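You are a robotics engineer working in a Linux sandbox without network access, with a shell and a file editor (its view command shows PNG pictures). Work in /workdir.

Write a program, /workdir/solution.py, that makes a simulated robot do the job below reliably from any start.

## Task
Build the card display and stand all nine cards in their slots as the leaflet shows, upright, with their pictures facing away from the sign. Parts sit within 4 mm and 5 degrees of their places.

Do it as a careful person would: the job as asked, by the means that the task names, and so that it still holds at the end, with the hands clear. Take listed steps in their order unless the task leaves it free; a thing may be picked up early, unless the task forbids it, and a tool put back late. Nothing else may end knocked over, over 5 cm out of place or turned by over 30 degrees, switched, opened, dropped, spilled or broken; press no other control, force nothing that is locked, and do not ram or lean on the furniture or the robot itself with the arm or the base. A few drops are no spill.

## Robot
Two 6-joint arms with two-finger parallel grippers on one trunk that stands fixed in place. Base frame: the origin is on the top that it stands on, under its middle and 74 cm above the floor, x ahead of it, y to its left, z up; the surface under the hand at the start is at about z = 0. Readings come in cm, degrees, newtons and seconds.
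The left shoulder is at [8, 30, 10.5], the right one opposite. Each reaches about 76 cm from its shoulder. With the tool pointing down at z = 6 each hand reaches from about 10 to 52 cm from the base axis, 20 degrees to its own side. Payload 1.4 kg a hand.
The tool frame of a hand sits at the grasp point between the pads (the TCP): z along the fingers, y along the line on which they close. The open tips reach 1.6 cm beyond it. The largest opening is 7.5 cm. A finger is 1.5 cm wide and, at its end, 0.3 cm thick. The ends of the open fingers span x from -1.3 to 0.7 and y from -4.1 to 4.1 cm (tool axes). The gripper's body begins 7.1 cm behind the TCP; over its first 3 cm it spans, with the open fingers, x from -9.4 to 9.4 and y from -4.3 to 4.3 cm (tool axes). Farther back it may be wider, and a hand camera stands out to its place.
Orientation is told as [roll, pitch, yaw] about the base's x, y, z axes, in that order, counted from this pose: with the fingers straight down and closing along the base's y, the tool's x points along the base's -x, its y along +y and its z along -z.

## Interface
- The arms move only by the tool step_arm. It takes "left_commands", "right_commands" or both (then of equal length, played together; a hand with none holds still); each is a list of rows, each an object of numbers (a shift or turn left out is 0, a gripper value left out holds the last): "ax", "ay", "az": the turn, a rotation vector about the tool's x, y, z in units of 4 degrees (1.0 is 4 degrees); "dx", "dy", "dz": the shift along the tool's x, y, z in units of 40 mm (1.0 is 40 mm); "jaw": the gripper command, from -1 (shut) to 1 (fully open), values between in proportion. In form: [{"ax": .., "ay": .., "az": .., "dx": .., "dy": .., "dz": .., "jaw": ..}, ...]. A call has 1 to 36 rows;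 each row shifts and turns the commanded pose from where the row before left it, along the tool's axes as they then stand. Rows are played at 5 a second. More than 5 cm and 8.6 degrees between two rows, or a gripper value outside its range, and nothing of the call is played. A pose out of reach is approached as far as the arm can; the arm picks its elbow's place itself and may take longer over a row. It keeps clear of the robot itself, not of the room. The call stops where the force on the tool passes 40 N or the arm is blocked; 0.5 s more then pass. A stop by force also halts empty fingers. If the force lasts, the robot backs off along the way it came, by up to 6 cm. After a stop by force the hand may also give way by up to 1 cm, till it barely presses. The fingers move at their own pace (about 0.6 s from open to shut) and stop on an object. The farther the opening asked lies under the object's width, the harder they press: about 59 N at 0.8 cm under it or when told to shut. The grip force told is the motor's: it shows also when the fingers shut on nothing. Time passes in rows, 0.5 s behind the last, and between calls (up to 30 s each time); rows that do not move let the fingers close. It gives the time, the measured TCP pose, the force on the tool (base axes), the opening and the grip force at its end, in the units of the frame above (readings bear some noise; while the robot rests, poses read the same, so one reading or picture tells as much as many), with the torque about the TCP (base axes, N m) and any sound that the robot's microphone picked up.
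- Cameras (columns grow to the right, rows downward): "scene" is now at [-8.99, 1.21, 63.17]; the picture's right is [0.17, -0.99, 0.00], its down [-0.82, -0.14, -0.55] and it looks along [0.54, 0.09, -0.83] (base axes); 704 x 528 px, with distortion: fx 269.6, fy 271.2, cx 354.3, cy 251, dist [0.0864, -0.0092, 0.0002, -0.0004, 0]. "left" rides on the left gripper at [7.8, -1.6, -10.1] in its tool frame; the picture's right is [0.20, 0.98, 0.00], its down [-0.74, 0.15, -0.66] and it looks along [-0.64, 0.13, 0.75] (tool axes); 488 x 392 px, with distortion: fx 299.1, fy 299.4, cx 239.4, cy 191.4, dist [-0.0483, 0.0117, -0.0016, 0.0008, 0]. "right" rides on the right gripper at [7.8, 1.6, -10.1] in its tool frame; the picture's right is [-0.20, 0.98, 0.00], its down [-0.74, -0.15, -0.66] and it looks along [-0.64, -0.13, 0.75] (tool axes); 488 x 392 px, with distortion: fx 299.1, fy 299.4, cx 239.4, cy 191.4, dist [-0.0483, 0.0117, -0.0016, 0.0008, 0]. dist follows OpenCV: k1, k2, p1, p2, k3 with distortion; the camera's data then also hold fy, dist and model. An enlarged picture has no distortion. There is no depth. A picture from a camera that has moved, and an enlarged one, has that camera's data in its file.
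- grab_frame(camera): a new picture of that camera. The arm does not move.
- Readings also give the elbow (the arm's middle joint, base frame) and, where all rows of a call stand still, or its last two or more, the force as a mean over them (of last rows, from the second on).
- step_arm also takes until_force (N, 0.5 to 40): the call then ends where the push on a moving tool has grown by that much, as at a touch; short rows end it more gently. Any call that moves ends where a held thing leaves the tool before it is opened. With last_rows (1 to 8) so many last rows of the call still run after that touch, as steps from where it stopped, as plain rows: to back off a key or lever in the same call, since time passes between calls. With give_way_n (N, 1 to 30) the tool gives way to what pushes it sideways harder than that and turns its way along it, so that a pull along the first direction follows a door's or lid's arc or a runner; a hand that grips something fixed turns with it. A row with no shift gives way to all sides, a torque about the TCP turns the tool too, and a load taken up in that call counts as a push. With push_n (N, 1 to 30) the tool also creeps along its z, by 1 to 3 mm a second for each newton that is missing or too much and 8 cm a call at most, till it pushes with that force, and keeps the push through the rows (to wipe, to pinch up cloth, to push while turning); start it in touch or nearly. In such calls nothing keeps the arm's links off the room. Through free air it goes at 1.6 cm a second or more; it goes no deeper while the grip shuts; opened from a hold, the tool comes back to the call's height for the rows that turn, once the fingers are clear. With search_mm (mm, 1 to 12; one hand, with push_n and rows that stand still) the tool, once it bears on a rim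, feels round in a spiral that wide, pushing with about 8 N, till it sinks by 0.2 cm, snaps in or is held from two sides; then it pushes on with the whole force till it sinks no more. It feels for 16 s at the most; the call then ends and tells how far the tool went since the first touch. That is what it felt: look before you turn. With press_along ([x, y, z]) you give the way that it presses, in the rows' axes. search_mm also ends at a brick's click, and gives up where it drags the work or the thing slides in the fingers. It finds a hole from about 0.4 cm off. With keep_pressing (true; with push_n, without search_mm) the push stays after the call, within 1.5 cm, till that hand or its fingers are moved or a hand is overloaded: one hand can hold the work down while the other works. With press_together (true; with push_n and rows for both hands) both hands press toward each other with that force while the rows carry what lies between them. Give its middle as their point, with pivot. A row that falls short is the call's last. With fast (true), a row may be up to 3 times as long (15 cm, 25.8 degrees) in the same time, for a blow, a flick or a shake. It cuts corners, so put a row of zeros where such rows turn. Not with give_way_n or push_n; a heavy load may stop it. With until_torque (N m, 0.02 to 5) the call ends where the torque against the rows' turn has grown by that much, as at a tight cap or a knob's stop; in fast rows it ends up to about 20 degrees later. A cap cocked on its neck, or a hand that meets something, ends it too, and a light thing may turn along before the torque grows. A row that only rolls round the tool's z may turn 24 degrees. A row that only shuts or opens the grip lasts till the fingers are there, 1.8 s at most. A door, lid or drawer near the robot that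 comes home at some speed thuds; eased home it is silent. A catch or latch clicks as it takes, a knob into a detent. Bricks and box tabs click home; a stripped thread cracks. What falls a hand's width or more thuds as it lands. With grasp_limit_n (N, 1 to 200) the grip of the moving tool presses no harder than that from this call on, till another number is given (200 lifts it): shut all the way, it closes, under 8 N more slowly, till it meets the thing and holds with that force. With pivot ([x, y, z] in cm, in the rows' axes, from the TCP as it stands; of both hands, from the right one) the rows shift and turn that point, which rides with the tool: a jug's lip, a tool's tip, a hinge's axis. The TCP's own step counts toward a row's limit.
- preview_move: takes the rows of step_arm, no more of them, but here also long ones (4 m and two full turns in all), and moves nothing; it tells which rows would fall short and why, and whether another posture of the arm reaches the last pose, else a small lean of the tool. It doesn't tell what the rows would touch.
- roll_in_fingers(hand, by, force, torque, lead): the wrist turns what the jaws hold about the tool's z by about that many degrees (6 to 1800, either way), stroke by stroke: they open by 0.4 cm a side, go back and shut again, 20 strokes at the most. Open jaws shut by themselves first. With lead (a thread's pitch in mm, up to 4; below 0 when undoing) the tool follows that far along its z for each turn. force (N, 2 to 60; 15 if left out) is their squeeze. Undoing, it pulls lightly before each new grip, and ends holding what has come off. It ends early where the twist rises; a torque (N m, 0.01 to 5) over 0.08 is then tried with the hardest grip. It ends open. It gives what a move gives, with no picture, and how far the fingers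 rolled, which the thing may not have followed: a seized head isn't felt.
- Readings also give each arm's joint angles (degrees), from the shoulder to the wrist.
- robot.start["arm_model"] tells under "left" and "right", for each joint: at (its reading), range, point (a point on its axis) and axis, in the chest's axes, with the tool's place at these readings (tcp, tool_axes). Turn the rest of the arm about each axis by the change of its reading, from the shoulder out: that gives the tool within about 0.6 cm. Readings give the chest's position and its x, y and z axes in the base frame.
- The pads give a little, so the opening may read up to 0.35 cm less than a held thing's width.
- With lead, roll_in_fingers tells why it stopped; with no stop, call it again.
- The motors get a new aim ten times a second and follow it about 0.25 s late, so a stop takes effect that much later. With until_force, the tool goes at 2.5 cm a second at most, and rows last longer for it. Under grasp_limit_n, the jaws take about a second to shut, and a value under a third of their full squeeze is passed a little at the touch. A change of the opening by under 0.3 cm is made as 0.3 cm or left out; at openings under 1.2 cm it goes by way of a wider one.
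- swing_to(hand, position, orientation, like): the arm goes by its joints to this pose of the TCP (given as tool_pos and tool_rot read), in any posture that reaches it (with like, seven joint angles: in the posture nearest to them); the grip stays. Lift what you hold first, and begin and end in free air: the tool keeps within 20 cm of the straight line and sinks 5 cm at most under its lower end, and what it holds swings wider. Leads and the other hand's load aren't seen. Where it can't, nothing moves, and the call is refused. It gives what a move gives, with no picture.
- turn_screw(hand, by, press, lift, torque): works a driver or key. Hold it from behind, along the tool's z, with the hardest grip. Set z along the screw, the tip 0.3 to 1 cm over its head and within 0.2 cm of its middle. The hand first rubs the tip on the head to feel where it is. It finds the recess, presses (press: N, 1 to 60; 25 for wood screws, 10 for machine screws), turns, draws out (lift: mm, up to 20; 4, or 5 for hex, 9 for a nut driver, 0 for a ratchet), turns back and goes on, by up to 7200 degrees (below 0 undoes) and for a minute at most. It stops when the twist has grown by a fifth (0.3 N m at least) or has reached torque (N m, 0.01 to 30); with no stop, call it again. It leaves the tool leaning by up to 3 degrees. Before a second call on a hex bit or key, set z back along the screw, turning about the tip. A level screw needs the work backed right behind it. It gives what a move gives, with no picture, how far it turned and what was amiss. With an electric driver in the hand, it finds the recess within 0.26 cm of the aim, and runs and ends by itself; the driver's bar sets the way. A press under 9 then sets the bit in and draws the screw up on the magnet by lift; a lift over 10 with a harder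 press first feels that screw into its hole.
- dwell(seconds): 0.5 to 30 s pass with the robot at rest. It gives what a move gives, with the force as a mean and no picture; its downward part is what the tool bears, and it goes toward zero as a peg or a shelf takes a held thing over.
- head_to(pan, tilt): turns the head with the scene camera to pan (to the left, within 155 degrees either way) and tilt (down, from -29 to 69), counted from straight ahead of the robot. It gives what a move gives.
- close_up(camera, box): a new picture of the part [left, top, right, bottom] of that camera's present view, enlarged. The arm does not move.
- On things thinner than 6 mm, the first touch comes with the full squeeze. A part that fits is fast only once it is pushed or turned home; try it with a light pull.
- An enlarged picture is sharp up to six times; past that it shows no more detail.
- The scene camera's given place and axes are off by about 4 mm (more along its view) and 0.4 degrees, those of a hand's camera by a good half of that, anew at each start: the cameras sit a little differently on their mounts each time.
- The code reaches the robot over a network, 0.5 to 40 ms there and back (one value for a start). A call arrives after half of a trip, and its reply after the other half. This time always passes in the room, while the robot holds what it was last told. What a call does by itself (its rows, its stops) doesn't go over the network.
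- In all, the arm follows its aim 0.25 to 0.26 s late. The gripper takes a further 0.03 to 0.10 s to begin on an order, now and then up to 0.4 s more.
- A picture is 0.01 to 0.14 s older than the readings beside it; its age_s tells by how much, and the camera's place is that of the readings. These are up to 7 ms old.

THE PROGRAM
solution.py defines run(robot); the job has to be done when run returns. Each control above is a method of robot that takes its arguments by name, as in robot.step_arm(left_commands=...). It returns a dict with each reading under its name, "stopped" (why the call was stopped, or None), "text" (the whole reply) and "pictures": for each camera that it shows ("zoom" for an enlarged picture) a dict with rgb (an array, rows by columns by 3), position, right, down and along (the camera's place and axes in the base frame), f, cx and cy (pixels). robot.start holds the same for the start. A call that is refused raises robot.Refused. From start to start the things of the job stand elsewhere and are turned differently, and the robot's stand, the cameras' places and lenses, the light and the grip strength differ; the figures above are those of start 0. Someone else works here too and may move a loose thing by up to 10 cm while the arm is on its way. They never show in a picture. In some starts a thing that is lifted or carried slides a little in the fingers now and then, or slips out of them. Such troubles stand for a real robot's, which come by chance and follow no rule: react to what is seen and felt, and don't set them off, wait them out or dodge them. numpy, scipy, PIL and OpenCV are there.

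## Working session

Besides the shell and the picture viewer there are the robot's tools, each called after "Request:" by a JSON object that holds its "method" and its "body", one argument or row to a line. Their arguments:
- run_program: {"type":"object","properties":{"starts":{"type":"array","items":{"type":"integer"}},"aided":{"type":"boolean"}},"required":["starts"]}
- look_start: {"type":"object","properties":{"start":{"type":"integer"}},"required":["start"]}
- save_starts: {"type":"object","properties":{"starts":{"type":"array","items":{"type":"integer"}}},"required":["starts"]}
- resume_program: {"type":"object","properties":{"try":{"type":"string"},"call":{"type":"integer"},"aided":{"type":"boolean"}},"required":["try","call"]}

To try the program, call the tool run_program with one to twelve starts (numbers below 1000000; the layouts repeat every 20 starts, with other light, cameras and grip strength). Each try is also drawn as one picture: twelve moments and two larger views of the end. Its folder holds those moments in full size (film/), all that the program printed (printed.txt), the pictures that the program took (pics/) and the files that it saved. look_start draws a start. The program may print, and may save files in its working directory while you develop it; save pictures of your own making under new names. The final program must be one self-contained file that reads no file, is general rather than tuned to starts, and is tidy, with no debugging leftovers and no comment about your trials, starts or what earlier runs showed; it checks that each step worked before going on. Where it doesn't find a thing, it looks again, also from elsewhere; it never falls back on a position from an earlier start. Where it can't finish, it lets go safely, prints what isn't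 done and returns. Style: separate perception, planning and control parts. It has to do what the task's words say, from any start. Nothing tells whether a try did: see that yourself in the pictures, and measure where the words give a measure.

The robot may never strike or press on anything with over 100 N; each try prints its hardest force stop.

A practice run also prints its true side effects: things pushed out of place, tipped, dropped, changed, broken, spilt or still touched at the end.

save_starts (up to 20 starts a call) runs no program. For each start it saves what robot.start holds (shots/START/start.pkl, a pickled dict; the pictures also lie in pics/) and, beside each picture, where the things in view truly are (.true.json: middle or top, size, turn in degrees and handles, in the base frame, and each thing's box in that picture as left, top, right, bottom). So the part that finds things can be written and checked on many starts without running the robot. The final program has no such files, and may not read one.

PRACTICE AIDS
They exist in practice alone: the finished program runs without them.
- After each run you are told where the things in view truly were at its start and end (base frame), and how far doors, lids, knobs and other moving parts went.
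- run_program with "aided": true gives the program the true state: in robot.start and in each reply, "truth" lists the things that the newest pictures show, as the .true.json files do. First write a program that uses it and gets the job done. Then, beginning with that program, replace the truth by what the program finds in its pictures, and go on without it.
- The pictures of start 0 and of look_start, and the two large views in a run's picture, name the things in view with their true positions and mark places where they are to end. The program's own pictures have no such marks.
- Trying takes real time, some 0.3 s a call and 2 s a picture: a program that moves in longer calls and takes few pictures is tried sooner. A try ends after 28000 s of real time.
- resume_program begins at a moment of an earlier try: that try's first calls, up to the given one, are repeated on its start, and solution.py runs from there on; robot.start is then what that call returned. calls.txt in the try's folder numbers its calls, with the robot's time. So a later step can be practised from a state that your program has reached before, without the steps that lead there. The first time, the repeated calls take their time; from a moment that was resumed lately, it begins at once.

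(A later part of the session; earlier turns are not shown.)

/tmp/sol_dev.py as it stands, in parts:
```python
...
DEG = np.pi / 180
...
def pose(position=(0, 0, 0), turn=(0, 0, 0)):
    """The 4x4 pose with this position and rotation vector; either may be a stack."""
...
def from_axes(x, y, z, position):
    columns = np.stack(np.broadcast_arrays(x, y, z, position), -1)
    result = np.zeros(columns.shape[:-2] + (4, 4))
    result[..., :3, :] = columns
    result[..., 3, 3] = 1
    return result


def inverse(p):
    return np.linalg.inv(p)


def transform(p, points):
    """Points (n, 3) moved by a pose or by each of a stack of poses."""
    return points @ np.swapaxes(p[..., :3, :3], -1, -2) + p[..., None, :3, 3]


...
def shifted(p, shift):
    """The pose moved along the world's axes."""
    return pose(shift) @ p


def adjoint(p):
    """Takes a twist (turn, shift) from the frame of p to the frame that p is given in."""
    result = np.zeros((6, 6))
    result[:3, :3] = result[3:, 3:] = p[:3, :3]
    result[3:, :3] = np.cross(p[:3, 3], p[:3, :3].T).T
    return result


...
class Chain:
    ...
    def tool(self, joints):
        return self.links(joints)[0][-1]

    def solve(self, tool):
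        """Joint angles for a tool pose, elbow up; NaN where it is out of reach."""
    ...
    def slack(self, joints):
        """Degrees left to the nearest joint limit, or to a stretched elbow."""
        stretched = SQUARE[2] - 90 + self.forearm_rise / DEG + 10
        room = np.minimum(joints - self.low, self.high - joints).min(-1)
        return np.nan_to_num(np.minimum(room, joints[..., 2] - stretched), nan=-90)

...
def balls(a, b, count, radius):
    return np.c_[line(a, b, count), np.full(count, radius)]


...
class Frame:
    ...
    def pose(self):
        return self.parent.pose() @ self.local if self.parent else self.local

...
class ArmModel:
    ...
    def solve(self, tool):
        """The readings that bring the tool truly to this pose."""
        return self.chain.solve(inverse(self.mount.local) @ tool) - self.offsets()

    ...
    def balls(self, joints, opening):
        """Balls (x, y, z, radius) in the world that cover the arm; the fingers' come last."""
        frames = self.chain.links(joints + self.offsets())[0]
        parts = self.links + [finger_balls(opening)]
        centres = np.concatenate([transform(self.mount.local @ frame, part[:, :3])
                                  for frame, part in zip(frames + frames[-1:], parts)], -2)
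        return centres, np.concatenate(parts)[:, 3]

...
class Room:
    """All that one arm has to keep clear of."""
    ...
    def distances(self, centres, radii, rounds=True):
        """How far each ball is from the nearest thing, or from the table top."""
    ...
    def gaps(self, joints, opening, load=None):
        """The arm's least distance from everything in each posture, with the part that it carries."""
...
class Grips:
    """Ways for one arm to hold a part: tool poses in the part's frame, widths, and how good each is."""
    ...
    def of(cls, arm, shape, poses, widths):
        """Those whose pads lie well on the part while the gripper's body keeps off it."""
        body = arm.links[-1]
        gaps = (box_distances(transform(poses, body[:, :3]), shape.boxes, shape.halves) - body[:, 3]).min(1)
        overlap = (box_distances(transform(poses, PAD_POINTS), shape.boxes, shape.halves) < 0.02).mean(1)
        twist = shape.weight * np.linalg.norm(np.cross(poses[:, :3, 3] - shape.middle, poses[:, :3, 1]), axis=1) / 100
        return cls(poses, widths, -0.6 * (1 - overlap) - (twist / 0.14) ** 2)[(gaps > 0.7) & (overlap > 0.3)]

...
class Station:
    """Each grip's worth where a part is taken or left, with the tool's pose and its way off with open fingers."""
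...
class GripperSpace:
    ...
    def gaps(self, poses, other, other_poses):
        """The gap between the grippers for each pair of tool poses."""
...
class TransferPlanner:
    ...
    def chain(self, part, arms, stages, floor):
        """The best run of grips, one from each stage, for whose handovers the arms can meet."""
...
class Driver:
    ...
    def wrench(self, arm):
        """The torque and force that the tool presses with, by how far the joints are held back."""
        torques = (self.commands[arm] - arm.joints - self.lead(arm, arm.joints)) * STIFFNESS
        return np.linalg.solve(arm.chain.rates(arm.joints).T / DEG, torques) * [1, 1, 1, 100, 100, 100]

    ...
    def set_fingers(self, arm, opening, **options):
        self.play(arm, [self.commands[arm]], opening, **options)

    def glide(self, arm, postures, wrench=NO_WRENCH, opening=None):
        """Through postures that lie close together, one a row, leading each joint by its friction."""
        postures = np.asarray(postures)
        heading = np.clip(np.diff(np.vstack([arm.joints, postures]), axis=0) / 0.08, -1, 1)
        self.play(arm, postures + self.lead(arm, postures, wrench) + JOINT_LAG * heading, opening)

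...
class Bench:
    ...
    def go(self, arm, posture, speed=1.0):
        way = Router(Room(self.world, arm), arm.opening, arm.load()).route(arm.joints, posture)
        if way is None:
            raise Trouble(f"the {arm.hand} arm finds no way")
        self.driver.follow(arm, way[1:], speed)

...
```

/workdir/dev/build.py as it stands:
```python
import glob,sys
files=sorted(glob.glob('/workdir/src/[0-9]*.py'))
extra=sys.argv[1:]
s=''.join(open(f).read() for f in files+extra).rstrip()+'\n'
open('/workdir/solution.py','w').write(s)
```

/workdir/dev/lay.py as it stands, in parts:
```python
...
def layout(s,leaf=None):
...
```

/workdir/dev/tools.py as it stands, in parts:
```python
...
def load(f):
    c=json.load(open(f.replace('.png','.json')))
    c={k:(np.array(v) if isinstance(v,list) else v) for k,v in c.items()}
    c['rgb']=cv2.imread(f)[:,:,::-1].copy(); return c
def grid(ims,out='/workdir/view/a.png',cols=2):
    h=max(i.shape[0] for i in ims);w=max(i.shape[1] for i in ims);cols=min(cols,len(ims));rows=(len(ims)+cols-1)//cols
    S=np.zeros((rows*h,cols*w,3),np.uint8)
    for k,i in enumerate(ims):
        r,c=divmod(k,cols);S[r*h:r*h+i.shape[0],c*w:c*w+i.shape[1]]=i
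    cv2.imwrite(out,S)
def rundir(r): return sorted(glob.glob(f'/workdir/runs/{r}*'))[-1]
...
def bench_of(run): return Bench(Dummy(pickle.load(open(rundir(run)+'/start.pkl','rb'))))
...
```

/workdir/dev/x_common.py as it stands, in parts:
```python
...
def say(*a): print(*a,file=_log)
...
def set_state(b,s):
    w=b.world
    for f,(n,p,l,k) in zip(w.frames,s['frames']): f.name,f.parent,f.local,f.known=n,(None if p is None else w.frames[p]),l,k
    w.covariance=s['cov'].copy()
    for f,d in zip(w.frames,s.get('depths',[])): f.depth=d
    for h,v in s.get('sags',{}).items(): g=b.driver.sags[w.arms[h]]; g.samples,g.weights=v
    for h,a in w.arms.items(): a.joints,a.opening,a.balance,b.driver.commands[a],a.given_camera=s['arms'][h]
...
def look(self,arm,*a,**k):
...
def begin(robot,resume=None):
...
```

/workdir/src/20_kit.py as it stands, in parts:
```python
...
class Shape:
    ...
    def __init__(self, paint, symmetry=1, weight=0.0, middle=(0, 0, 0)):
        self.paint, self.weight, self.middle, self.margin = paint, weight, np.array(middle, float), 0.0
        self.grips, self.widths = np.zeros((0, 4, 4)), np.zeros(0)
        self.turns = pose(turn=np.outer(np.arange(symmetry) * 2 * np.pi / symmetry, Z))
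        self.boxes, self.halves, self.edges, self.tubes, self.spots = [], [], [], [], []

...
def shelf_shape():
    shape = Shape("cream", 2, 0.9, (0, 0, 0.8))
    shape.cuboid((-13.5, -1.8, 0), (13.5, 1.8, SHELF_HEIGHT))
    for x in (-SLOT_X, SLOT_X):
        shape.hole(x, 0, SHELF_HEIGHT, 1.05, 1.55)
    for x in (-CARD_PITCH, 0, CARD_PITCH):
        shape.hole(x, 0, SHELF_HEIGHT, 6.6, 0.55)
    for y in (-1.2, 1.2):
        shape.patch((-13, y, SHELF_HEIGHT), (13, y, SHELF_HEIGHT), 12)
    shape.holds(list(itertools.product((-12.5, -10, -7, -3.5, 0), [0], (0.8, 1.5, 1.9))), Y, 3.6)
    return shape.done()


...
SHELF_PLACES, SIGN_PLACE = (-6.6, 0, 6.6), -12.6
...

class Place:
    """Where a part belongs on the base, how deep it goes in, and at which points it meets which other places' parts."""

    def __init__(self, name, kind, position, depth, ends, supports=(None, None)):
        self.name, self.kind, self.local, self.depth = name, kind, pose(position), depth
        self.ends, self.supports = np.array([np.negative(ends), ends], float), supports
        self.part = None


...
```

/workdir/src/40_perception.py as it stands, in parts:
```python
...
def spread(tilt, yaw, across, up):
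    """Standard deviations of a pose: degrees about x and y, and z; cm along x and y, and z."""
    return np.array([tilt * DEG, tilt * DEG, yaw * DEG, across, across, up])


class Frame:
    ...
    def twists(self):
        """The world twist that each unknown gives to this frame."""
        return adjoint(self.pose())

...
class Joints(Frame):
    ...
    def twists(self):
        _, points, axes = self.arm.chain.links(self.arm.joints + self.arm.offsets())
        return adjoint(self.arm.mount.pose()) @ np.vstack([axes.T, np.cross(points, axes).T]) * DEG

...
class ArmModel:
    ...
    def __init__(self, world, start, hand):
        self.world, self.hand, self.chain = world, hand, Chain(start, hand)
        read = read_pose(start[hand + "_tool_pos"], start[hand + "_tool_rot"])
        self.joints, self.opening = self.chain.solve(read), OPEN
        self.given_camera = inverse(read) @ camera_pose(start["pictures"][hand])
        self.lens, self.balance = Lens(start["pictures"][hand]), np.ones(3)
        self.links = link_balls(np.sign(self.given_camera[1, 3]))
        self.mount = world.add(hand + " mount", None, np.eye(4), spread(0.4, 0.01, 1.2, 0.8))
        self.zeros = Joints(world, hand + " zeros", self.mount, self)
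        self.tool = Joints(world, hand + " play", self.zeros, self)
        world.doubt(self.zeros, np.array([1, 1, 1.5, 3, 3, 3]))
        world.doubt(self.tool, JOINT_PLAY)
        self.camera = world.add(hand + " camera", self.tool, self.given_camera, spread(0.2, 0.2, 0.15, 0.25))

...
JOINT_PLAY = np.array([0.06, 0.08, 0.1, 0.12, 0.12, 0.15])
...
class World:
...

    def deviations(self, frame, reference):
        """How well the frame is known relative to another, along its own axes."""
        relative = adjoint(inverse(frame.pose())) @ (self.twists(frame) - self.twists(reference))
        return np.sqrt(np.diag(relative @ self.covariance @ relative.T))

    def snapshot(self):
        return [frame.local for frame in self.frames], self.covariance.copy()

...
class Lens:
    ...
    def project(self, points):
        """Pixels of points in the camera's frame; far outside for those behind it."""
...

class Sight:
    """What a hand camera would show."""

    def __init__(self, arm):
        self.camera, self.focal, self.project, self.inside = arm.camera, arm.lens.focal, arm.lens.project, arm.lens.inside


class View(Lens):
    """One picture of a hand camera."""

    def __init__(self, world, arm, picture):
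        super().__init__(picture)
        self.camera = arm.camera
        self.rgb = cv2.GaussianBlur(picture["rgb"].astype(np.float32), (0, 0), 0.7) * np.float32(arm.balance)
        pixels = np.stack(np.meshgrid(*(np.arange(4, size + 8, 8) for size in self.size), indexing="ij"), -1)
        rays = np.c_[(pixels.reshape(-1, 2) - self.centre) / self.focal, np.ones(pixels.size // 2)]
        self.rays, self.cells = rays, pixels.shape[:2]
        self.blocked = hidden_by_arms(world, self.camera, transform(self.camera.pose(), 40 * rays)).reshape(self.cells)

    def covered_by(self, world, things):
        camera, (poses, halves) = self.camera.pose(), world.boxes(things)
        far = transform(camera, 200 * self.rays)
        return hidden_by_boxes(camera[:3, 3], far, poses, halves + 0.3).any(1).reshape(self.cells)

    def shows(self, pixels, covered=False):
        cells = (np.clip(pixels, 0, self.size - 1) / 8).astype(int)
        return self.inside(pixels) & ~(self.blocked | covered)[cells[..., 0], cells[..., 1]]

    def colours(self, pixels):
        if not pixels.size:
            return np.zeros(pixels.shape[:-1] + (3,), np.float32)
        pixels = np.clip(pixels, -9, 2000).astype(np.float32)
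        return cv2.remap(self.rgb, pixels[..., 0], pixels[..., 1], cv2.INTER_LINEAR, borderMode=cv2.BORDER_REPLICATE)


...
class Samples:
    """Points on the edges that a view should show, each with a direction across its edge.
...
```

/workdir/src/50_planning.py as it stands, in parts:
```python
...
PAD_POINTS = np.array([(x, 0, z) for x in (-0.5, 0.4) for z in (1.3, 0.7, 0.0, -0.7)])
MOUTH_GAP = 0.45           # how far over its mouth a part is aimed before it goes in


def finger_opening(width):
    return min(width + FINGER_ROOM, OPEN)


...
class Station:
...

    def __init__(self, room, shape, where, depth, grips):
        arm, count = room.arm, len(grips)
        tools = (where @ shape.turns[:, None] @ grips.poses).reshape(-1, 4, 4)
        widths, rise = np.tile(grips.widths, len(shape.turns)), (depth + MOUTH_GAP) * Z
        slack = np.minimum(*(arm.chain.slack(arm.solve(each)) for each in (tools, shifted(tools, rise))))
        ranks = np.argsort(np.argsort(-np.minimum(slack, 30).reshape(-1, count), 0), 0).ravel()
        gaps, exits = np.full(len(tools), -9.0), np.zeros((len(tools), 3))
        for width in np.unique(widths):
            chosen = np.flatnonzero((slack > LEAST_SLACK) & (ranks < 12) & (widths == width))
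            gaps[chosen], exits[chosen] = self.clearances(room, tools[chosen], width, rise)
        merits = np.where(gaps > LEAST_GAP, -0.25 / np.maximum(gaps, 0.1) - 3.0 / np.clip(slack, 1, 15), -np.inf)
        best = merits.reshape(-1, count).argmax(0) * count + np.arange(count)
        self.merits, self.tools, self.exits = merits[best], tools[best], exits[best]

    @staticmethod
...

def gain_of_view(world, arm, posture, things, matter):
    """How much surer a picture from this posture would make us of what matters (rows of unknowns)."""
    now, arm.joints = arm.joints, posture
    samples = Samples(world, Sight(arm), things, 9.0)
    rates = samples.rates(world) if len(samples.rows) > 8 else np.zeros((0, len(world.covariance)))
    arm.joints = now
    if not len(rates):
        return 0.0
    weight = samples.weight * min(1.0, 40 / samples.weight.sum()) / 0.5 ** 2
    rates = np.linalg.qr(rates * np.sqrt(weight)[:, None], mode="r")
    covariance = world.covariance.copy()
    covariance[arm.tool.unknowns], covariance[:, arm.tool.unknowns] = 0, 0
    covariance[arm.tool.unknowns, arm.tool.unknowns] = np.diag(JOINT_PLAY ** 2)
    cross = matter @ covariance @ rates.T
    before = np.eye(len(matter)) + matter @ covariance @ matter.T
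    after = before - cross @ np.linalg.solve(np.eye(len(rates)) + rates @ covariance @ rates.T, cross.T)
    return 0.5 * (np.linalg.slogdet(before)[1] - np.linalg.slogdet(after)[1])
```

```bash
cd /workdir/dev; cat > t14.py <<'E'
from lay import *
for s in range(10):
    w,base,tray,mat,P=layout(s); a=w.arms['right']; leaf=w.frames[-1]; out=[]
    sh=P['shelf0']
    for y,yaw in ((-6.6,0),(-4,0),(0,0),(-2,-15),(0,-30)):
        where=mat.pose()@pose((0,y,.5),yaw*DEG*Z)
        room=Room(w,a,[sh,P['shelf2'],P['shelf1'],base],other_arm=False)
        G=Grips.of(a,sh.shape,sh.shape.grips,sh.shape.widths)
        st=Station(room,sh.shape,where,0,G); m=st.merits+G.merits; k=m.argmax()
        out.append('%3d %5.1f x%5.1f l%3.0f'%(np.isfinite(m).sum(),m[k],(inverse(where)@st.tools[k])[0,3],np.degrees(np.arccos(-st.tools[k][2,2]))))
    print(s,' | '.join(out))
w,base,tray,mat,P=layout(2); a=w.arms['right']; sh=P['shelf0']
room=Room(w,a,[sh,base],other_arm=False)
for x in (12.5,10,7):
  for lean in (0,6,12,18,24,30,36):
    T=sh.pose()@pose((x,0,1.9),lean*DEG*Y)@from_axes(X,-Y,-Z,(0,0,0)); q=a.solve(T)
    if a.chain.slack(q)>-5:
        c,r=a.balls(q,5.6); d=room.distances(c,r)[6:]; print(x,lean,a.chain.slack(q).round(),q.round(),d.min().round(1),d.argmin()+6,c[d.argmin()+6].round(1))
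E
python3 t14.py
```

```text
0   0  -inf x-12.5 l  0 |   0  -inf x-12.5 l  0 |   0  -inf x-12.5 l  0 |   0  -inf x-12.5 l  0 |   1  -2.7 x 12.5 l 48
1  14  -1.4 x  0.0 l 42 |   9  -1.2 x  3.5 l 48 |   0  -inf x-12.5 l  0 |  12  -1.2 x  3.5 l 48 |  18  -1.2 x  3.5 l 48
2   0  -inf x-12.5 l  0 |   0  -inf x-12.5 l  0 |   0  -inf x-12.5 l  0 |   3  -1.8 x 12.5 l 48 |   9  -1.4 x  7.0 l 48
3  25  -1.4 x -0.0 l 42 |  18  -1.2 x  3.5 l 48 |   1  -1.4 x  7.0 l 48 |  16  -1.2 x  3.5 l 48 |  21  -1.2 x  3.5 l 48
4  25  -1.4 x  0.0 l 42 |  18  -1.2 x  3.5 l 48 |   8  -1.2 x  3.5 l 48 |  22  -1.2 x  3.5 l 48 |  22  -1.2 x  3.5 l 48
5  28  -1.4 x  0.0 l 42 |  19  -1.2 x  3.5 l 48 |   4  -1.2 x  3.5 l 48 |  23  -1.2 x  3.5 l 48 |  24  -1.2 x  3.5 l 48
6  19  -1.4 x  0.0 l 42 |  11  -1.2 x  3.5 l 48 |   4  -1.3 x  3.5 l 48 |  18  -1.2 x  3.5 l 48 |  18  -1.2 x  3.5 l 48
7   0  -inf x-12.5 l  0 |   0  -inf x-12.5 l  0 |   0  -inf x-12.5 l  0 |   0  -inf x-12.5 l  0 |   0  -inf x-12.5 l  0
8   0  -inf x-12.5 l  0 |   0  -inf x-12.5 l  0 |   0  -inf x-12.5 l  0 |   0  -inf x-12.5 l  0 |   1  -1.4 x  7.0 l 48
9  25  -1.4 x -0.0 l 42 |  10  -1.2 x  3.5 l 48 |   0  -inf x-12.5 l  0 |  18  -1.2 x  3.5 l 48 |  18  -1.2 x  3.5 l 48
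12.5 12 16.0 [ -4.  57.  43.  72.  82. -43.] 0.2 46 [ 57.4 -36.2   0.9]
12.5 18 26.0 [ -5.  50.  56.  62.  77. -44.] 0.2 46 [ 57.5 -36.1   0.9]
12.5 24 33.0 [ -7.  45.  65.  53.  73. -44.] 0.2 46 [ 57.6 -36.    0.9]
12.5 30 32.0 [ -8.  41.  74.  45.  68. -44.] 0.2 46 [ 57.7 -35.9   0.9]
12.5 36 30.0 [-10.  37.  81.  36.  63. -44.] 0.3 46 [ 57.9 -35.8   1. ]
10 18 20.0 [ -3.  56.  44.  67.  78. -42.] 0.2 46 [ 59.4 -34.5   0.9]
10 24 32.0 [ -5.  50.  57.  56.  73. -42.] 0.2 46 [ 59.5 -34.4   0.9]
10 30 34.0 [ -6.  45.  67.  47.  69. -42.] 0.2 46 [ 59.7 -34.3   0.9]
10 36 32.0 [ -8.  41.  75.  38.  64. -41.] 0.3 46 [ 59.8 -34.2   1. ]
7 24 19.0 [ -2.  57.  43.  62.  74. -40.] 0.2 46 [ 61.8 -32.5   0.9]
7 30 33.0 [ -4.  51.  56.  50.  70. -39.] 0.2 46 [ 62.  -32.4   0.9]
7 36 35.0 [ -5.  46.  67.  40.  65. -39.] 0.3 46 [ 62.1 -32.3   1. ]
```

```bash
cd /workdir/dev; cat > t14.py <<'E'
from lay import *
for s in (0,2,7,8):
  w,base,tray,mat,P=layout(s); a=w.arms['right']; sh=P['shelf0']
  room=Room(w,a,[sh,base,mat],other_arm=False)
  for x in (12.5,7,0,-7):
    o=[]
    for lean in (6,18,30,42,48):
      T=sh.pose()@pose((x,0,1.9),lean*DEG*Y)@from_axes(X,-Y,-Z,(0,0,0)); q=a.solve(T)
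      if a.chain.slack(q)>-1:
        c,r=a.balls(q,5.6); d=np.r_[room.distances(c[:6],r[:6],False),room.distances(c[6:],r[6:])][:46]; o.append('l%d sl%d gap %.1f #%d'%(lean,a.chain.slack(q),d.min(),d.argmin()))
    print(s,x,' | '.join(o))
print([len(l) for l in a.links])
E
python3 t14.py; python3 - <<'E'
import sys; sys.path.insert(0,'/workdir/dev')
from tools import *
ims=[]
for s in (2,7,8,0):
    ims.append(cv2.imread('/workdir/shots/%d/pics/000_scene.png'%s))
grid(ims,cols=2)
E
```

```text
0 12.5 l30 sl16 gap -2.5 #4 | l42 sl22 gap -2.7 #4 | l48 sl20 gap -2.8 #4
0 7 l42 sl22 gap -1.6 #4 | l48 sl26 gap -1.7 #4
0 0 l48 sl11 gap -0.8 #4
0 -7 
2 12.5 l18 sl26 gap -0.1 #2 | l30 sl31 gap 0.3 #2 | l42 sl28 gap -0.0 #45 | l48 sl26 gap -0.9 #45
2 7 l30 sl32 gap 0.1 #2 | l42 sl33 gap 0.4 #2 | l48 sl32 gap 0.5 #2
2 0 l42 sl27 gap 0.3 #2 | l48 sl38 gap 0.4 #2
2 -7 
7 12.5 l18 sl19 gap -2.1 #4 | l30 sl27 gap -1.9 #6 | l42 sl23 gap -0.8 #42 | l48 sl21 gap -0.8 #42
7 7 l30 sl23 gap -1.7 #4 | l42 sl29 gap -1.4 #6 | l48 sl27 gap -1.8 #45
7 0 l42 sl19 gap -1.4 #4 | l48 sl32 gap -1.0 #4
7 -7 
8 12.5 l6 sl8 gap -2.0 #4 | l18 sl25 gap -2.2 #6 | l30 sl27 gap -1.0 #45 | l42 sl23 gap -0.8 #42 | l48 sl21 gap -0.8 #42
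8 7 l18 sl11 gap -1.6 #4 | l30 sl32 gap -1.7 #6 | l42 sl29 gap -1.5 #45 | l48 sl27 gap -1.8 #45
8 0 l42 sl34 gap -0.9 #6 | l48 sl34 gap -1.1 #6
8 -7 l48 sl16 gap -0.5 #4
[6, 8, 4, 28]
```

View /workdir/view/a.png

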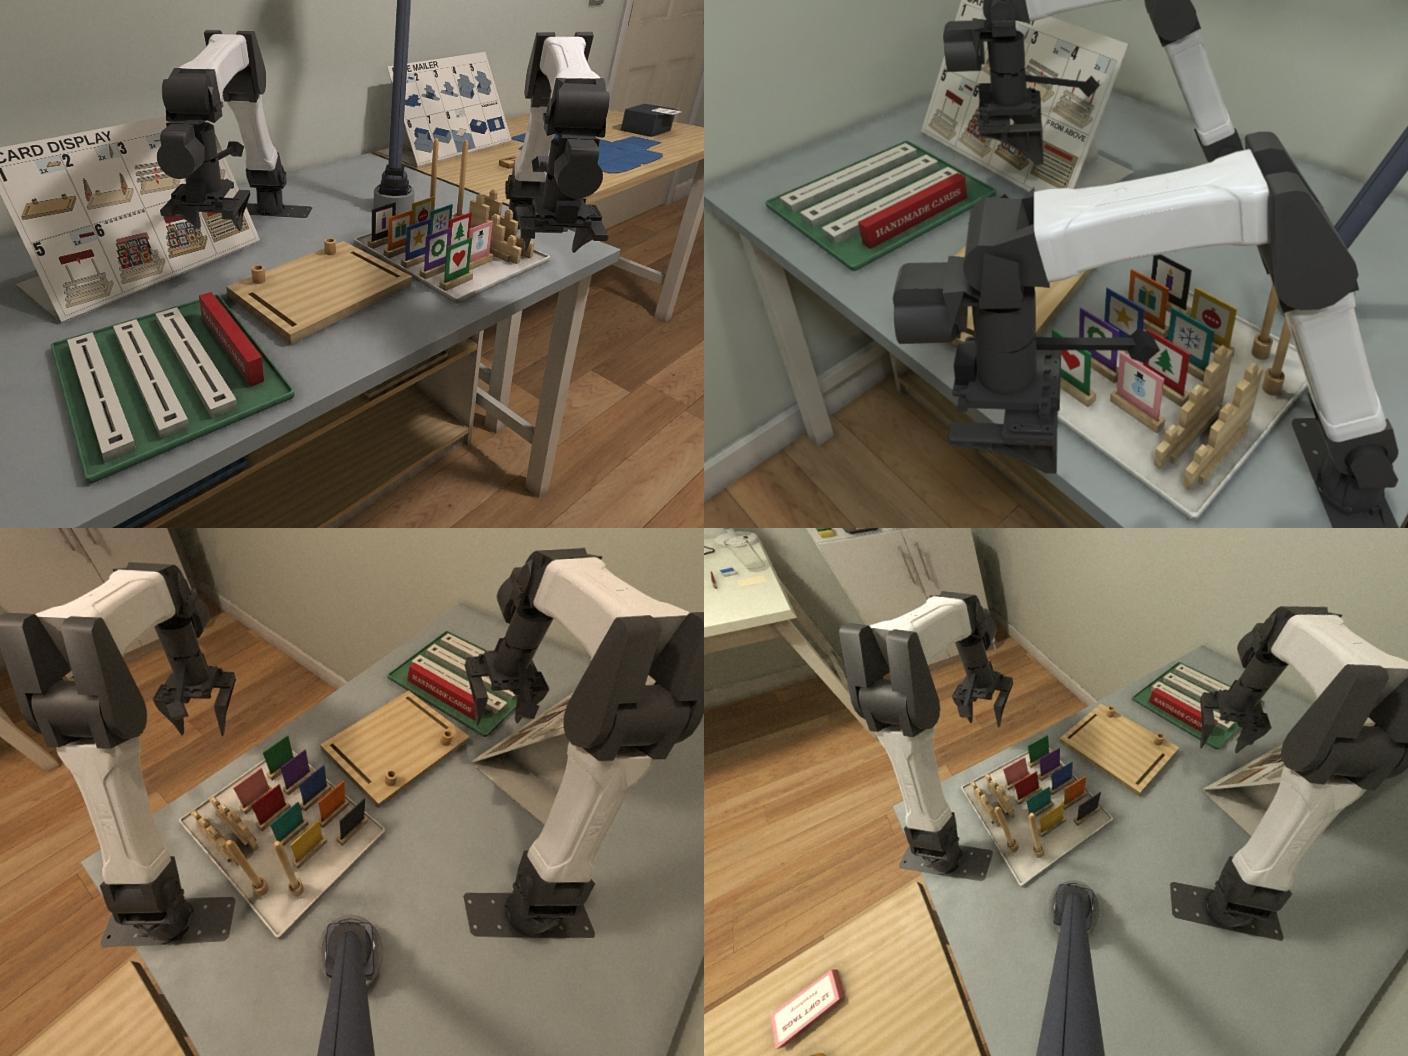

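```bash
sleep 200; cat /tmp/scan1.txt /tmp/scan2.txt | python3 -c "
import sys,collections
D=collections.defaultdict(list)
for l in sys.stdin:
    a,b,c=l.split('|'); a=a.split(); m=list(map(float,b.split())); m[2]=0
    D[tuple(a[1:4])].append((sum(m),c.strip()))
for k,v in sorted(D.items(),key=lambda kv:-sum(x for x,_ in kv[1])/len(kv[1]))[:22]: print(k,' '.join('%.1f %s'%x for x in v))
"; grep -E "^1 35 22.5" /tmp/scan1.txt
```

```text
('35', '19', '55') -16.7 1233112111 -16.7 1203112111
('39', '19', '45') -16.8 2113112111 -16.7 2103112111
('35', '19', '45') -16.7 1213112111 -16.9 1203112111
('39', '19', '55') -16.8 1213112111 -16.8 1203112111
('37', '19', '55') -16.8 1233112111 -16.9 1203112111
('37', '22.5', '55') -16.9 1213112111 -16.9 1203112111
('35', '22.5', '55') -16.9 1213112111 -17.0 1203112111
('37', '19', '45') -17.2 1213112111 -17.2 1203112111
('39', '22.5', '55') -17.2 1213112111 -17.2 1203112111
('37', '22.5', '45') -17.1 2113112111 -17.3 2103112111
('35', '26', '55') -17.2 1213112111 -17.3 1203112111
('39', '19', '65') -17.6 1213112111 -17.0 1203112111
('39', '22.5', '45') -17.4 2113112111 -17.3 2103112111
('35', '22.5', '65') -17.6 1232112111 -17.2 1202112111
('39', '22.5', '65') -17.5 1213112111 -17.3 1203112111
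('35', '22.5', '45') -17.4 1213112111 -17.5 1203112111
('37', '19', '65') -17.8 1233112111 -17.1 1203112111
('37', '22.5', '65') -17.8 1213112111 -17.4 1203112111
('37', '26', '55') -17.6 1213112111 -17.6 1203112111
('35', '26', '65') -17.6 1212112111 -17.7 1202112111
('39', '26', '75') -17.7 1212112111 -17.6 1202112111
('35', '19', '35') -17.6 2113112111 -17.8 2103112111
1 35 22.5 35 sum -20.4 | -3.5 -1.5 -1.8 -3.8 -1.2 -1.7 -2.5 -1.7 -1.4 -1.3 | 2113112111
1 35 22.5 45 sum -19.2 | -2.0 -2.2 -1.8 -3.8 -1.1 -1.6 -2.3 -1.6 -1.4 -1.4 | 1213112111
1 35 22.5 55 sum -18.9 | -1.5 -2.2 -1.9 -3.8 -1.2 -1.6 -2.2 -1.6 -1.4 -1.4 | 1213112111
1 35 22.5 65 sum -22.7 | -1.6 -2.6 -5.1 -3.7 -1.1 -1.6 -2.4 -1.6 -1.5 -1.5 | 1232112111
1 35 22.5 75 sum -21.4 | -1.6 -2.6 -2.4 -3.9 -1.2 -1.6 -2.8 -1.8 -1.5 -2.0 | 1213112111
```

```bash
cd /workdir; python3 - <<'E'
p='src/40_perception.py'; s=open(p).read()
a=s.index("class Sight:"); b=s.index("class View(Lens):")
s=s[:a]+'''SHARPEST, MOST_ZOOM = 0.033, 6.0       # the shapes are not exact enough for fewer cm to a pixel


class Sight(Lens):
    """What a hand camera would show of these points, enlarged as far as they allow."""

    def __init__(self, arm, points=None):
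        lens, self.camera, self.box = arm.lens, arm.camera, None
        self.focal, self.centre, self.distortion, self.size = lens.focal, lens.centre, lens.distortion, lens.size
        if points is None:
            return
        seen = transform(inverse(arm.camera.pose()), points)
        pixels = np.clip(lens.project(seen), 0, lens.size - 1)
        zoom = min((lens.size / (np.ptp(pixels, axis=0) * 1.15 + 16)).min(), MOST_ZOOM,
                   seen[:, 2].mean() / lens.focal[0] / SHARPEST)
        if zoom > 1.2:
            half = lens.size / zoom / 2
            middle = np.clip((pixels.min(0) + pixels.max(0)) / 2, half, lens.size - half)
            self.box = [int(edge) for edge in np.r_[middle - half, middle + half]]
            self.focal, self.centre = lens.focal * zoom, (lens.centre - self.box[:2]) * zoom


'''+s[b:]
a=s.index("    def deviations(self, frame, reference):"); b=s.index("    def snapshot(self):")
s=s[:a]+'''    def errors(self, frame, reference, where, tolerances):
        """Rows that turn the unknowns into a frame's error relative to another, at a pose and in tolerances."""
        return adjoint(inverse(where)) @ (self.twists(frame) - self.twists(reference)) / tolerances[:, None]

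    def doubt_of(self, errors):
        """The standard deviation of these errors in the worst direction."""
        return np.sqrt(np.linalg.eigvalsh(errors @ self.covariance @ errors.T)[-1])

'''+s[b:]
s=s.replace("spread(0.4, 0.01, 1.2, 0.8)","spread(0.5, 0.01, 1.8, 0.8)").replace("np.array([1, 1, 1.5, 3, 3, 3])","np.array([1, 1, 1.2, 3.5, 3, 3])").replace("spread(0.2, 0.2, 0.15, 0.25)","spread(0.2, 0.2, 0.17, 0.3)")
open(p,'w').write(s)

p='src/50_planning.py'; s=open(p).read()
s=s.replace('''def gain_of_view(world, arm, posture, things, matter):
    """How much surer a picture from this posture would make us of what matters (rows of unknowns)."""
    now, arm.joints = arm.joints, posture
    samples = Samples(world, Sight(arm), things, 9.0)''','''def gain_of_view(world, arm, posture, things, matter, points=None):
    """How much surer a picture of these points from this posture would make us of what matters (rows of unknowns)."""
    now, arm.joints = arm.joints, posture
    samples = Samples(world, Sight(arm, points), things, 9.0)''')
s=s.replace('''    covariance[arm.tool.unknowns], covariance[:, arm.tool.unknowns] = 0, 0
    covariance[arm.tool.unknowns, arm.tool.unknowns] = np.diag(JOINT_PLAY ** 2)
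''','''    if posture is not now:
        covariance[arm.tool.unknowns], covariance[:, arm.tool.unknowns] = 0, 0
        covariance[arm.tool.unknowns, arm.tool.unknowns] = np.diag(JOINT_PLAY ** 2)
''')
# tilted grips for parts that lie flat
s=s.replace('''    def __init__(self, room, shape, where, depth, grips):
        arm, count = room.arm, len(grips)
        tools = (where @ shape.turns[:, None] @ grips.poses).reshape(-1, 4, 4)
        widths, rise = np.tile(grips.widths, len(shape.turns)), (depth + MOUTH_GAP) * Z
''','''    def __init__(self, room, shape, where, depth, grips):
        arm, count = room.arm, len(grips)
        tilts = TILTS if depth == 0 else TILTS[:1]
        rolled = pose(shape.middle, np.outer(tilts, shape.long_axis)) @ pose(-shape.middle)
        turns = (rolled[:, None] @ shape.turns).reshape(-1, 4, 4)
        tools = (where @ turns[:, None] @ grips.poses).reshape(-1, 4, 4)
        widths, rise = np.tile(grips.widths, len(turns)), (depth + MOUTH_GAP) * Z
''')
s=s.replace('''        best = merits.reshape(-1, count).argmax(0) * count + np.arange(count)
        self.merits, self.tools, self.exits = merits[best], tools[best], exits[best]
''','''        merits -= np.repeat((tilts / TILTS.max()) ** 2, len(shape.turns) * count)
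        best = merits.reshape(-1, count).argmax(0) * count + np.arange(count)
        self.merits, self.tools, self.exits = merits[best], tools[best], exits[best]
''')
s=s.replace('''def finger_opening(width):''','''TILTS = np.array([0, -7, 7, -14, 14]) * DEG       # a part that lies loose rolls into line with the pads


def finger_opening(width):''')
s=s.replace('''before it goes in


TILTS''','''before it goes in
TILTS''')
open(p,'w').write(s)

p='src/20_kit.py'; s=open(p).read()
s=s.replace('''        self.grips, self.widths = np.zeros((0, 4, 4)), np.zeros(0)
''','''        self.grips, self.widths, self.long_axis = np.zeros((0, 4, 4)), np.zeros(0), X
''')
s=s.replace("[0], (0.8, 1.5, 1.9))), Y, 3.6)","[0], (0.8, 1.5, 1.95, 2.25))), Y, 3.6)")
s=s.replace('''    def __init__(self, name, kind, position, depth, ends, supports=(None, None)):
        self.name, self.kind, self.local, self.depth = name, kind, pose(position), depth
''','''    def __init__(self, name, kind, position, depth, ends, supports=(None, None)):
        self.name, self.kind, self.local, self.depth = name, kind, pose(position), depth
        self.tolerances = np.multiply(LEEWAY[kind.split()[-1]], [DEG, DEG, DEG, 1, 1, 1])
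''')
s=s.replace('''class Place:''','''# How far a part may be off, in degrees about and cm along its axes, and still find its way in.
LEEWAY = {"side": (2.0, 2.0, 1.6, 0.2, 0.2, 0.35), "shelf": (3.0, 1.4, 1.2, 0.25, 0.25, 0.35),
          "post": (1.8, 1.8, 90, 0.2, 0.2, 0.35), "sign": (2.5, 1.6, 1.6, 0.25, 0.25, 0.35),
          "card": (3.0, 3.0, 2.5, 0.1, 0.14, 0.35)}


class Place:''')
open(p,'w').write(s)
E
cd dev; cat > t15.py <<'E'
from lay import *
for s in range(10):
    w,base,tray,mat,P=layout(s); a=w.arms['right']; leaf=w.frames[-1]; out=[]
    sh=P['shelf0']
    for y,yaw in ((-6.6,0),(-4,0),(0,0),(6.6,0),(-2,-15),(0,-30),(None,0)):
        if y is None: sh=P['sign']; y=SIGN_PLACE
        where=mat.pose()@pose((0,y,.5),yaw*DEG*Z)
        room=Room(w,a,[sh,P['shelf0'],P['shelf2'],P['shelf1'],base],other_arm=False)
        G=Grips.of(a,sh.shape,sh.shape.grips,sh.shape.widths)
        st=Station(room,sh.shape,where,0,G); m=st.merits+G.merits; k=m.argmax(); T=inverse(where)@st.tools[k]
        out.append('%3d %4.1f x%5.1f l%3.0f t%2.0f'%(np.isfinite(m).sum(),m[k],T[0,3],np.degrees(np.arccos(-st.tools[k][2,2])),np.degrees(np.arcsin(abs(T[2,1])))) if np.isfinite(m[k]) else ' '*24)
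    print(s,' | '.join(out))
E
python3 t15.py
```

```text
0                          |                          |                          |                          |                          |   5 -1.9 x  7.0 l 42 t 7 |  84 -0.4 x -0.0 l 48 t 0
1  27 -1.1 x  0.0 l 42 t 0 |  26 -1.0 x  3.5 l 42 t 0 |   1 -1.9 x  7.0 l 42 t 7 |                          |  28 -1.0 x  3.5 l 42 t 0 |  35 -1.0 x  3.5 l 42 t 0 |  60 -0.4 x -0.0 l 48 t 0
2   5 -2.1 x 10.0 l 42 t 7 |                          |                          |                          |  12 -1.8 x 12.5 l 48 t 0 |  19 -1.4 x  7.0 l 48 t 0 |  71 -0.4 x  0.0 l 48 t 0
3  50 -1.1 x -0.0 l 42 t 0 |  47 -1.0 x  3.5 l 42 t 0 |  11 -1.4 x  7.0 l 48 t 0 |                          |  36 -1.0 x  0.0 l 42 t 0 |  41 -1.0 x  0.0 l 42 t 0 |  85 -0.4 x -0.0 l 48 t 0
4  48 -1.1 x  0.0 l 42 t 0 |  40 -1.0 x  3.5 l 42 t 0 |  20 -1.2 x  7.0 l 42 t 0 |                          |  44 -1.0 x  0.0 l 42 t 0 |  41 -1.0 x -0.0 l 42 t 0 |  76 -0.4 x  0.0 l 48 t 0
5  53 -1.1 x  0.0 l 36 t 0 |  44 -1.0 x  0.0 l 42 t 0 |  18 -1.2 x  3.5 l 48 t 0 |                          |  49 -1.0 x  0.0 l 42 t 0 |  46 -1.0 x  0.0 l 42 t 0 |  82 -0.4 x  0.0 l 48 t 0
6  36 -1.1 x  0.0 l 42 t 0 |  28 -1.0 x  3.5 l 42 t 0 |  10 -1.2 x  7.0 l 42 t 0 |                          |  37 -1.0 x  3.5 l 42 t 0 |  34 -1.0 x  3.5 l 42 t 0 |  66 -0.4 x  0.0 l 48 t 0
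7                          |                          |                          |                          |                          |   1 -2.3 x 10.0 l 37 t 7 |  59 -0.4 x  0.0 l 48 t 0
8                          |                          |                          |                          |                          |   3 -1.5 x  7.0 l 48 t 0 |  66 -0.4 x -0.0 l 48 t 0
9  45 -1.1 x -0.0 l 42 t 0 |  32 -1.2 x  3.5 l 48 t 0 |                          |                          |  38 -1.0 x  3.5 l 42 t 0 |  36 -1.0 x  3.5 l 42 t 0 |  68 -0.4 x  0.0 l 48 t 0
```

```bash
cd /workdir/dev; cat > x_leaf.py <<'E'


def run(robot):
    b=begin(robot,('022_start7','cal')); R,d=b.right,b.driver
    d.set_fingers(R,0.)
    face=b.leaflet.pose()@pose(turn=-30*DEG*X); p=transform(face,np.array([[16,0,22.]]))[0]; n=-face[:3,1]
    rnd=np.random.default_rng(0)
    T=pose(p+5*n,Rotation.random(40000,rnd).as_rotvec()); T=T[T[:,:3,2]@n<-.75]
    q=R.solve(T); ok=R.chain.slack(q)>8; T,q=T[ok],q[ok]; g=Room(b.world,R).gaps(q,0.); k=g.argmax(); say(len(q),g[k],q[k])
    b.go(R,q[k]); b.look(R)
    for k2 in range(1,13):
        t=R.solve(shifted(T[k],-n*k2*.6)); d.glide(R,[t,t]); say(k2,'tip dist',(R.tool.pose()@[0,0,1.6,1]-np.r_[p,1])[:3]@n,d.wrench(R)[3:]@-n,R.joints-t)
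    b.look(R)
    d.glide(R,R.solve(shifted(T[k],np.outer(np.linspace(6,0,8),-n)))); b.look(R)
E
python3 build.py x_common.py x_leaf.py; grep checkpoint ../runs/022_start*/log.txt
```

```text
../runs/022_start0/log.txt:checkpoint cal 54
../runs/022_start1/log.txt:checkpoint cal 50
../runs/022_start2/log.txt:checkpoint cal 50
../runs/022_start3/log.txt:checkpoint cal 50
../runs/022_start4/log.txt:checkpoint cal 55
../runs/022_start5/log.txt:checkpoint cal 53
../runs/022_start6/log.txt:checkpoint cal 57
../runs/022_start7/log.txt:checkpoint cal 57
../runs/022_start8/log.txt:checkpoint cal 58
../runs/022_start9/log.txt:checkpoint cal 56
```

Request:
{"method": "resume_program", "body": {
  "try": "022_start7",
  "call": 57
}}

```text
start 7: the program crashed; ended at 171 s after 1 calls; force stops 0; side effects: none; picture: runs/023_start7/film.png
truly, at the start (base frame, cm): display base middle [45.6, -6.1, 2.5], turned 59.0 degrees; stepped side middle [22.6, 22.3, 6.2], turned 135.0 degrees; sign post middle [10.3, 9.4, 10.5], turned 135.0 degrees; stepped side middle [19.7, 25.1, 6.2], turned 135.0 degrees; sign post middle [10.5, 15.6, 10.5], turned 135.0 degrees; display sign middle [61.1, -24.7, 2.8], turned -136.0 degrees; card shelf middle [74.5, -38.5, 1.3], turned -136.0 degrees; red tree card middle [24.7, 15.1, 5.0], turned 135.0 degrees; blue star card middle [29.1, 7.0, 5.0], turned 135.0 degrees; yellow bauble card middle [17.1, 7.5, 5.0], turned 135.0 degrees; card shelf middle [69.9, -33.7, 1.3], turned -136.0 degrees; green heart card middle [36.7, 14.6, 5.0], turned 135.0 degrees; pink snowman card middle [28.6, 18.9, 5.0], turned 135.0 degrees; purple wreath card middle [32.9, 10.8, 5.0], turned 135.0 degrees; card shelf middle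 [65.3, -29.0, 1.3], turned -136.0 degrees; orange gift card middle [25.2, 3.2, 5.0], turned 135.0 degrees
truly, at the end (base frame, cm): display base middle [45.6, -6.1, 2.5], turned 59.0 degrees; stepped side middle [22.6, 22.3, 6.2], turned 135.0 degrees; sign post middle [10.3, 9.4, 10.5], turned 135.0 degrees; stepped side middle [19.7, 25.1, 6.2], turned 135.0 degrees; sign post middle [10.5, 15.6, 10.5], turned 135.0 degrees; display sign middle [61.1, -24.7, 2.8], turned -136.0 degrees; card shelf middle [74.5, -38.5, 1.3], turned -136.0 degrees; red tree card middle [24.7, 15.1, 5.0], turned 135.0 degrees; blue star card middle [29.1, 7.0, 5.0], turned 135.0 degrees; yellow bauble card middle [17.1, 7.5, 5.0], turned 135.0 degrees; card shelf middle [69.9, -33.7, 1.3], turned -136.0 degrees; green heart card middle [36.7, 14.6, 5.0], turned 135.0 degrees; pink snowman card middle [28.6, 18.9, 5.0], turned 135.0 degrees; purple wreath card middle [32.9, 10.8, 5.0], turned 135.0 degrees; card shelf middle [65.3, -29.0, 1.3], turned -136.0 degrees; orange gift card middle [25.2, 3.2, 5.0], turned 135.0 degrees
Traceback (most recent call last):
  File "solution.py", line 1841, in run
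    q=R.solve(T); ok=R.chain.slack(q)>8; T,q=T[ok],q[ok]; g=Room(b.world,R).gaps(q,0.); k=g.argmax(); say(len(q),g[k],q[k])
                                                                                          ~~~~~~~~^^
ValueError: attempt to get argmax of an empty sequence
```

```bash
cd /workdir/dev; sed -i 's/\[\[16,0,22.\]\]/[[2,0,20.]]/; s/@n<-.75/@n<-.5/' x_leaf.py; cat > /tmp/dry.py <<'E'
import sys; sys.path.insert(0,'/workdir/dev')
from tools import *
b=bench_of('022_start7'); set_state(b,pickle.load(open(rundir('022_start7')+'/cp_cal.pkl','rb'))[1]); R=b.right
face=b.leaflet.pose()@pose(turn=-30*DEG*X); p=transform(face,np.array([[2,0,20.]]))[0]; n=-face[:3,1]
rnd=np.random.default_rng(0)
T=pose(p+5*n,Rotation.random(40000,rnd).as_rotvec()); T=T[T[:,:3,2]@n<-.5]
q=R.solve(T); ok=R.chain.slack(q)>8; T,q=T[ok],q[ok]; g=Room(b.world,R).gaps(q,0.); k=g.argmax(); say(len(q),g[k],q[k])
E
python3 /tmp/dry.py && python3 build.py x_common.py x_leaf.py
```

```text
596 3.1666994327452125 [-16.05  12.57  78.42  59.12 113.24  46.42]
```

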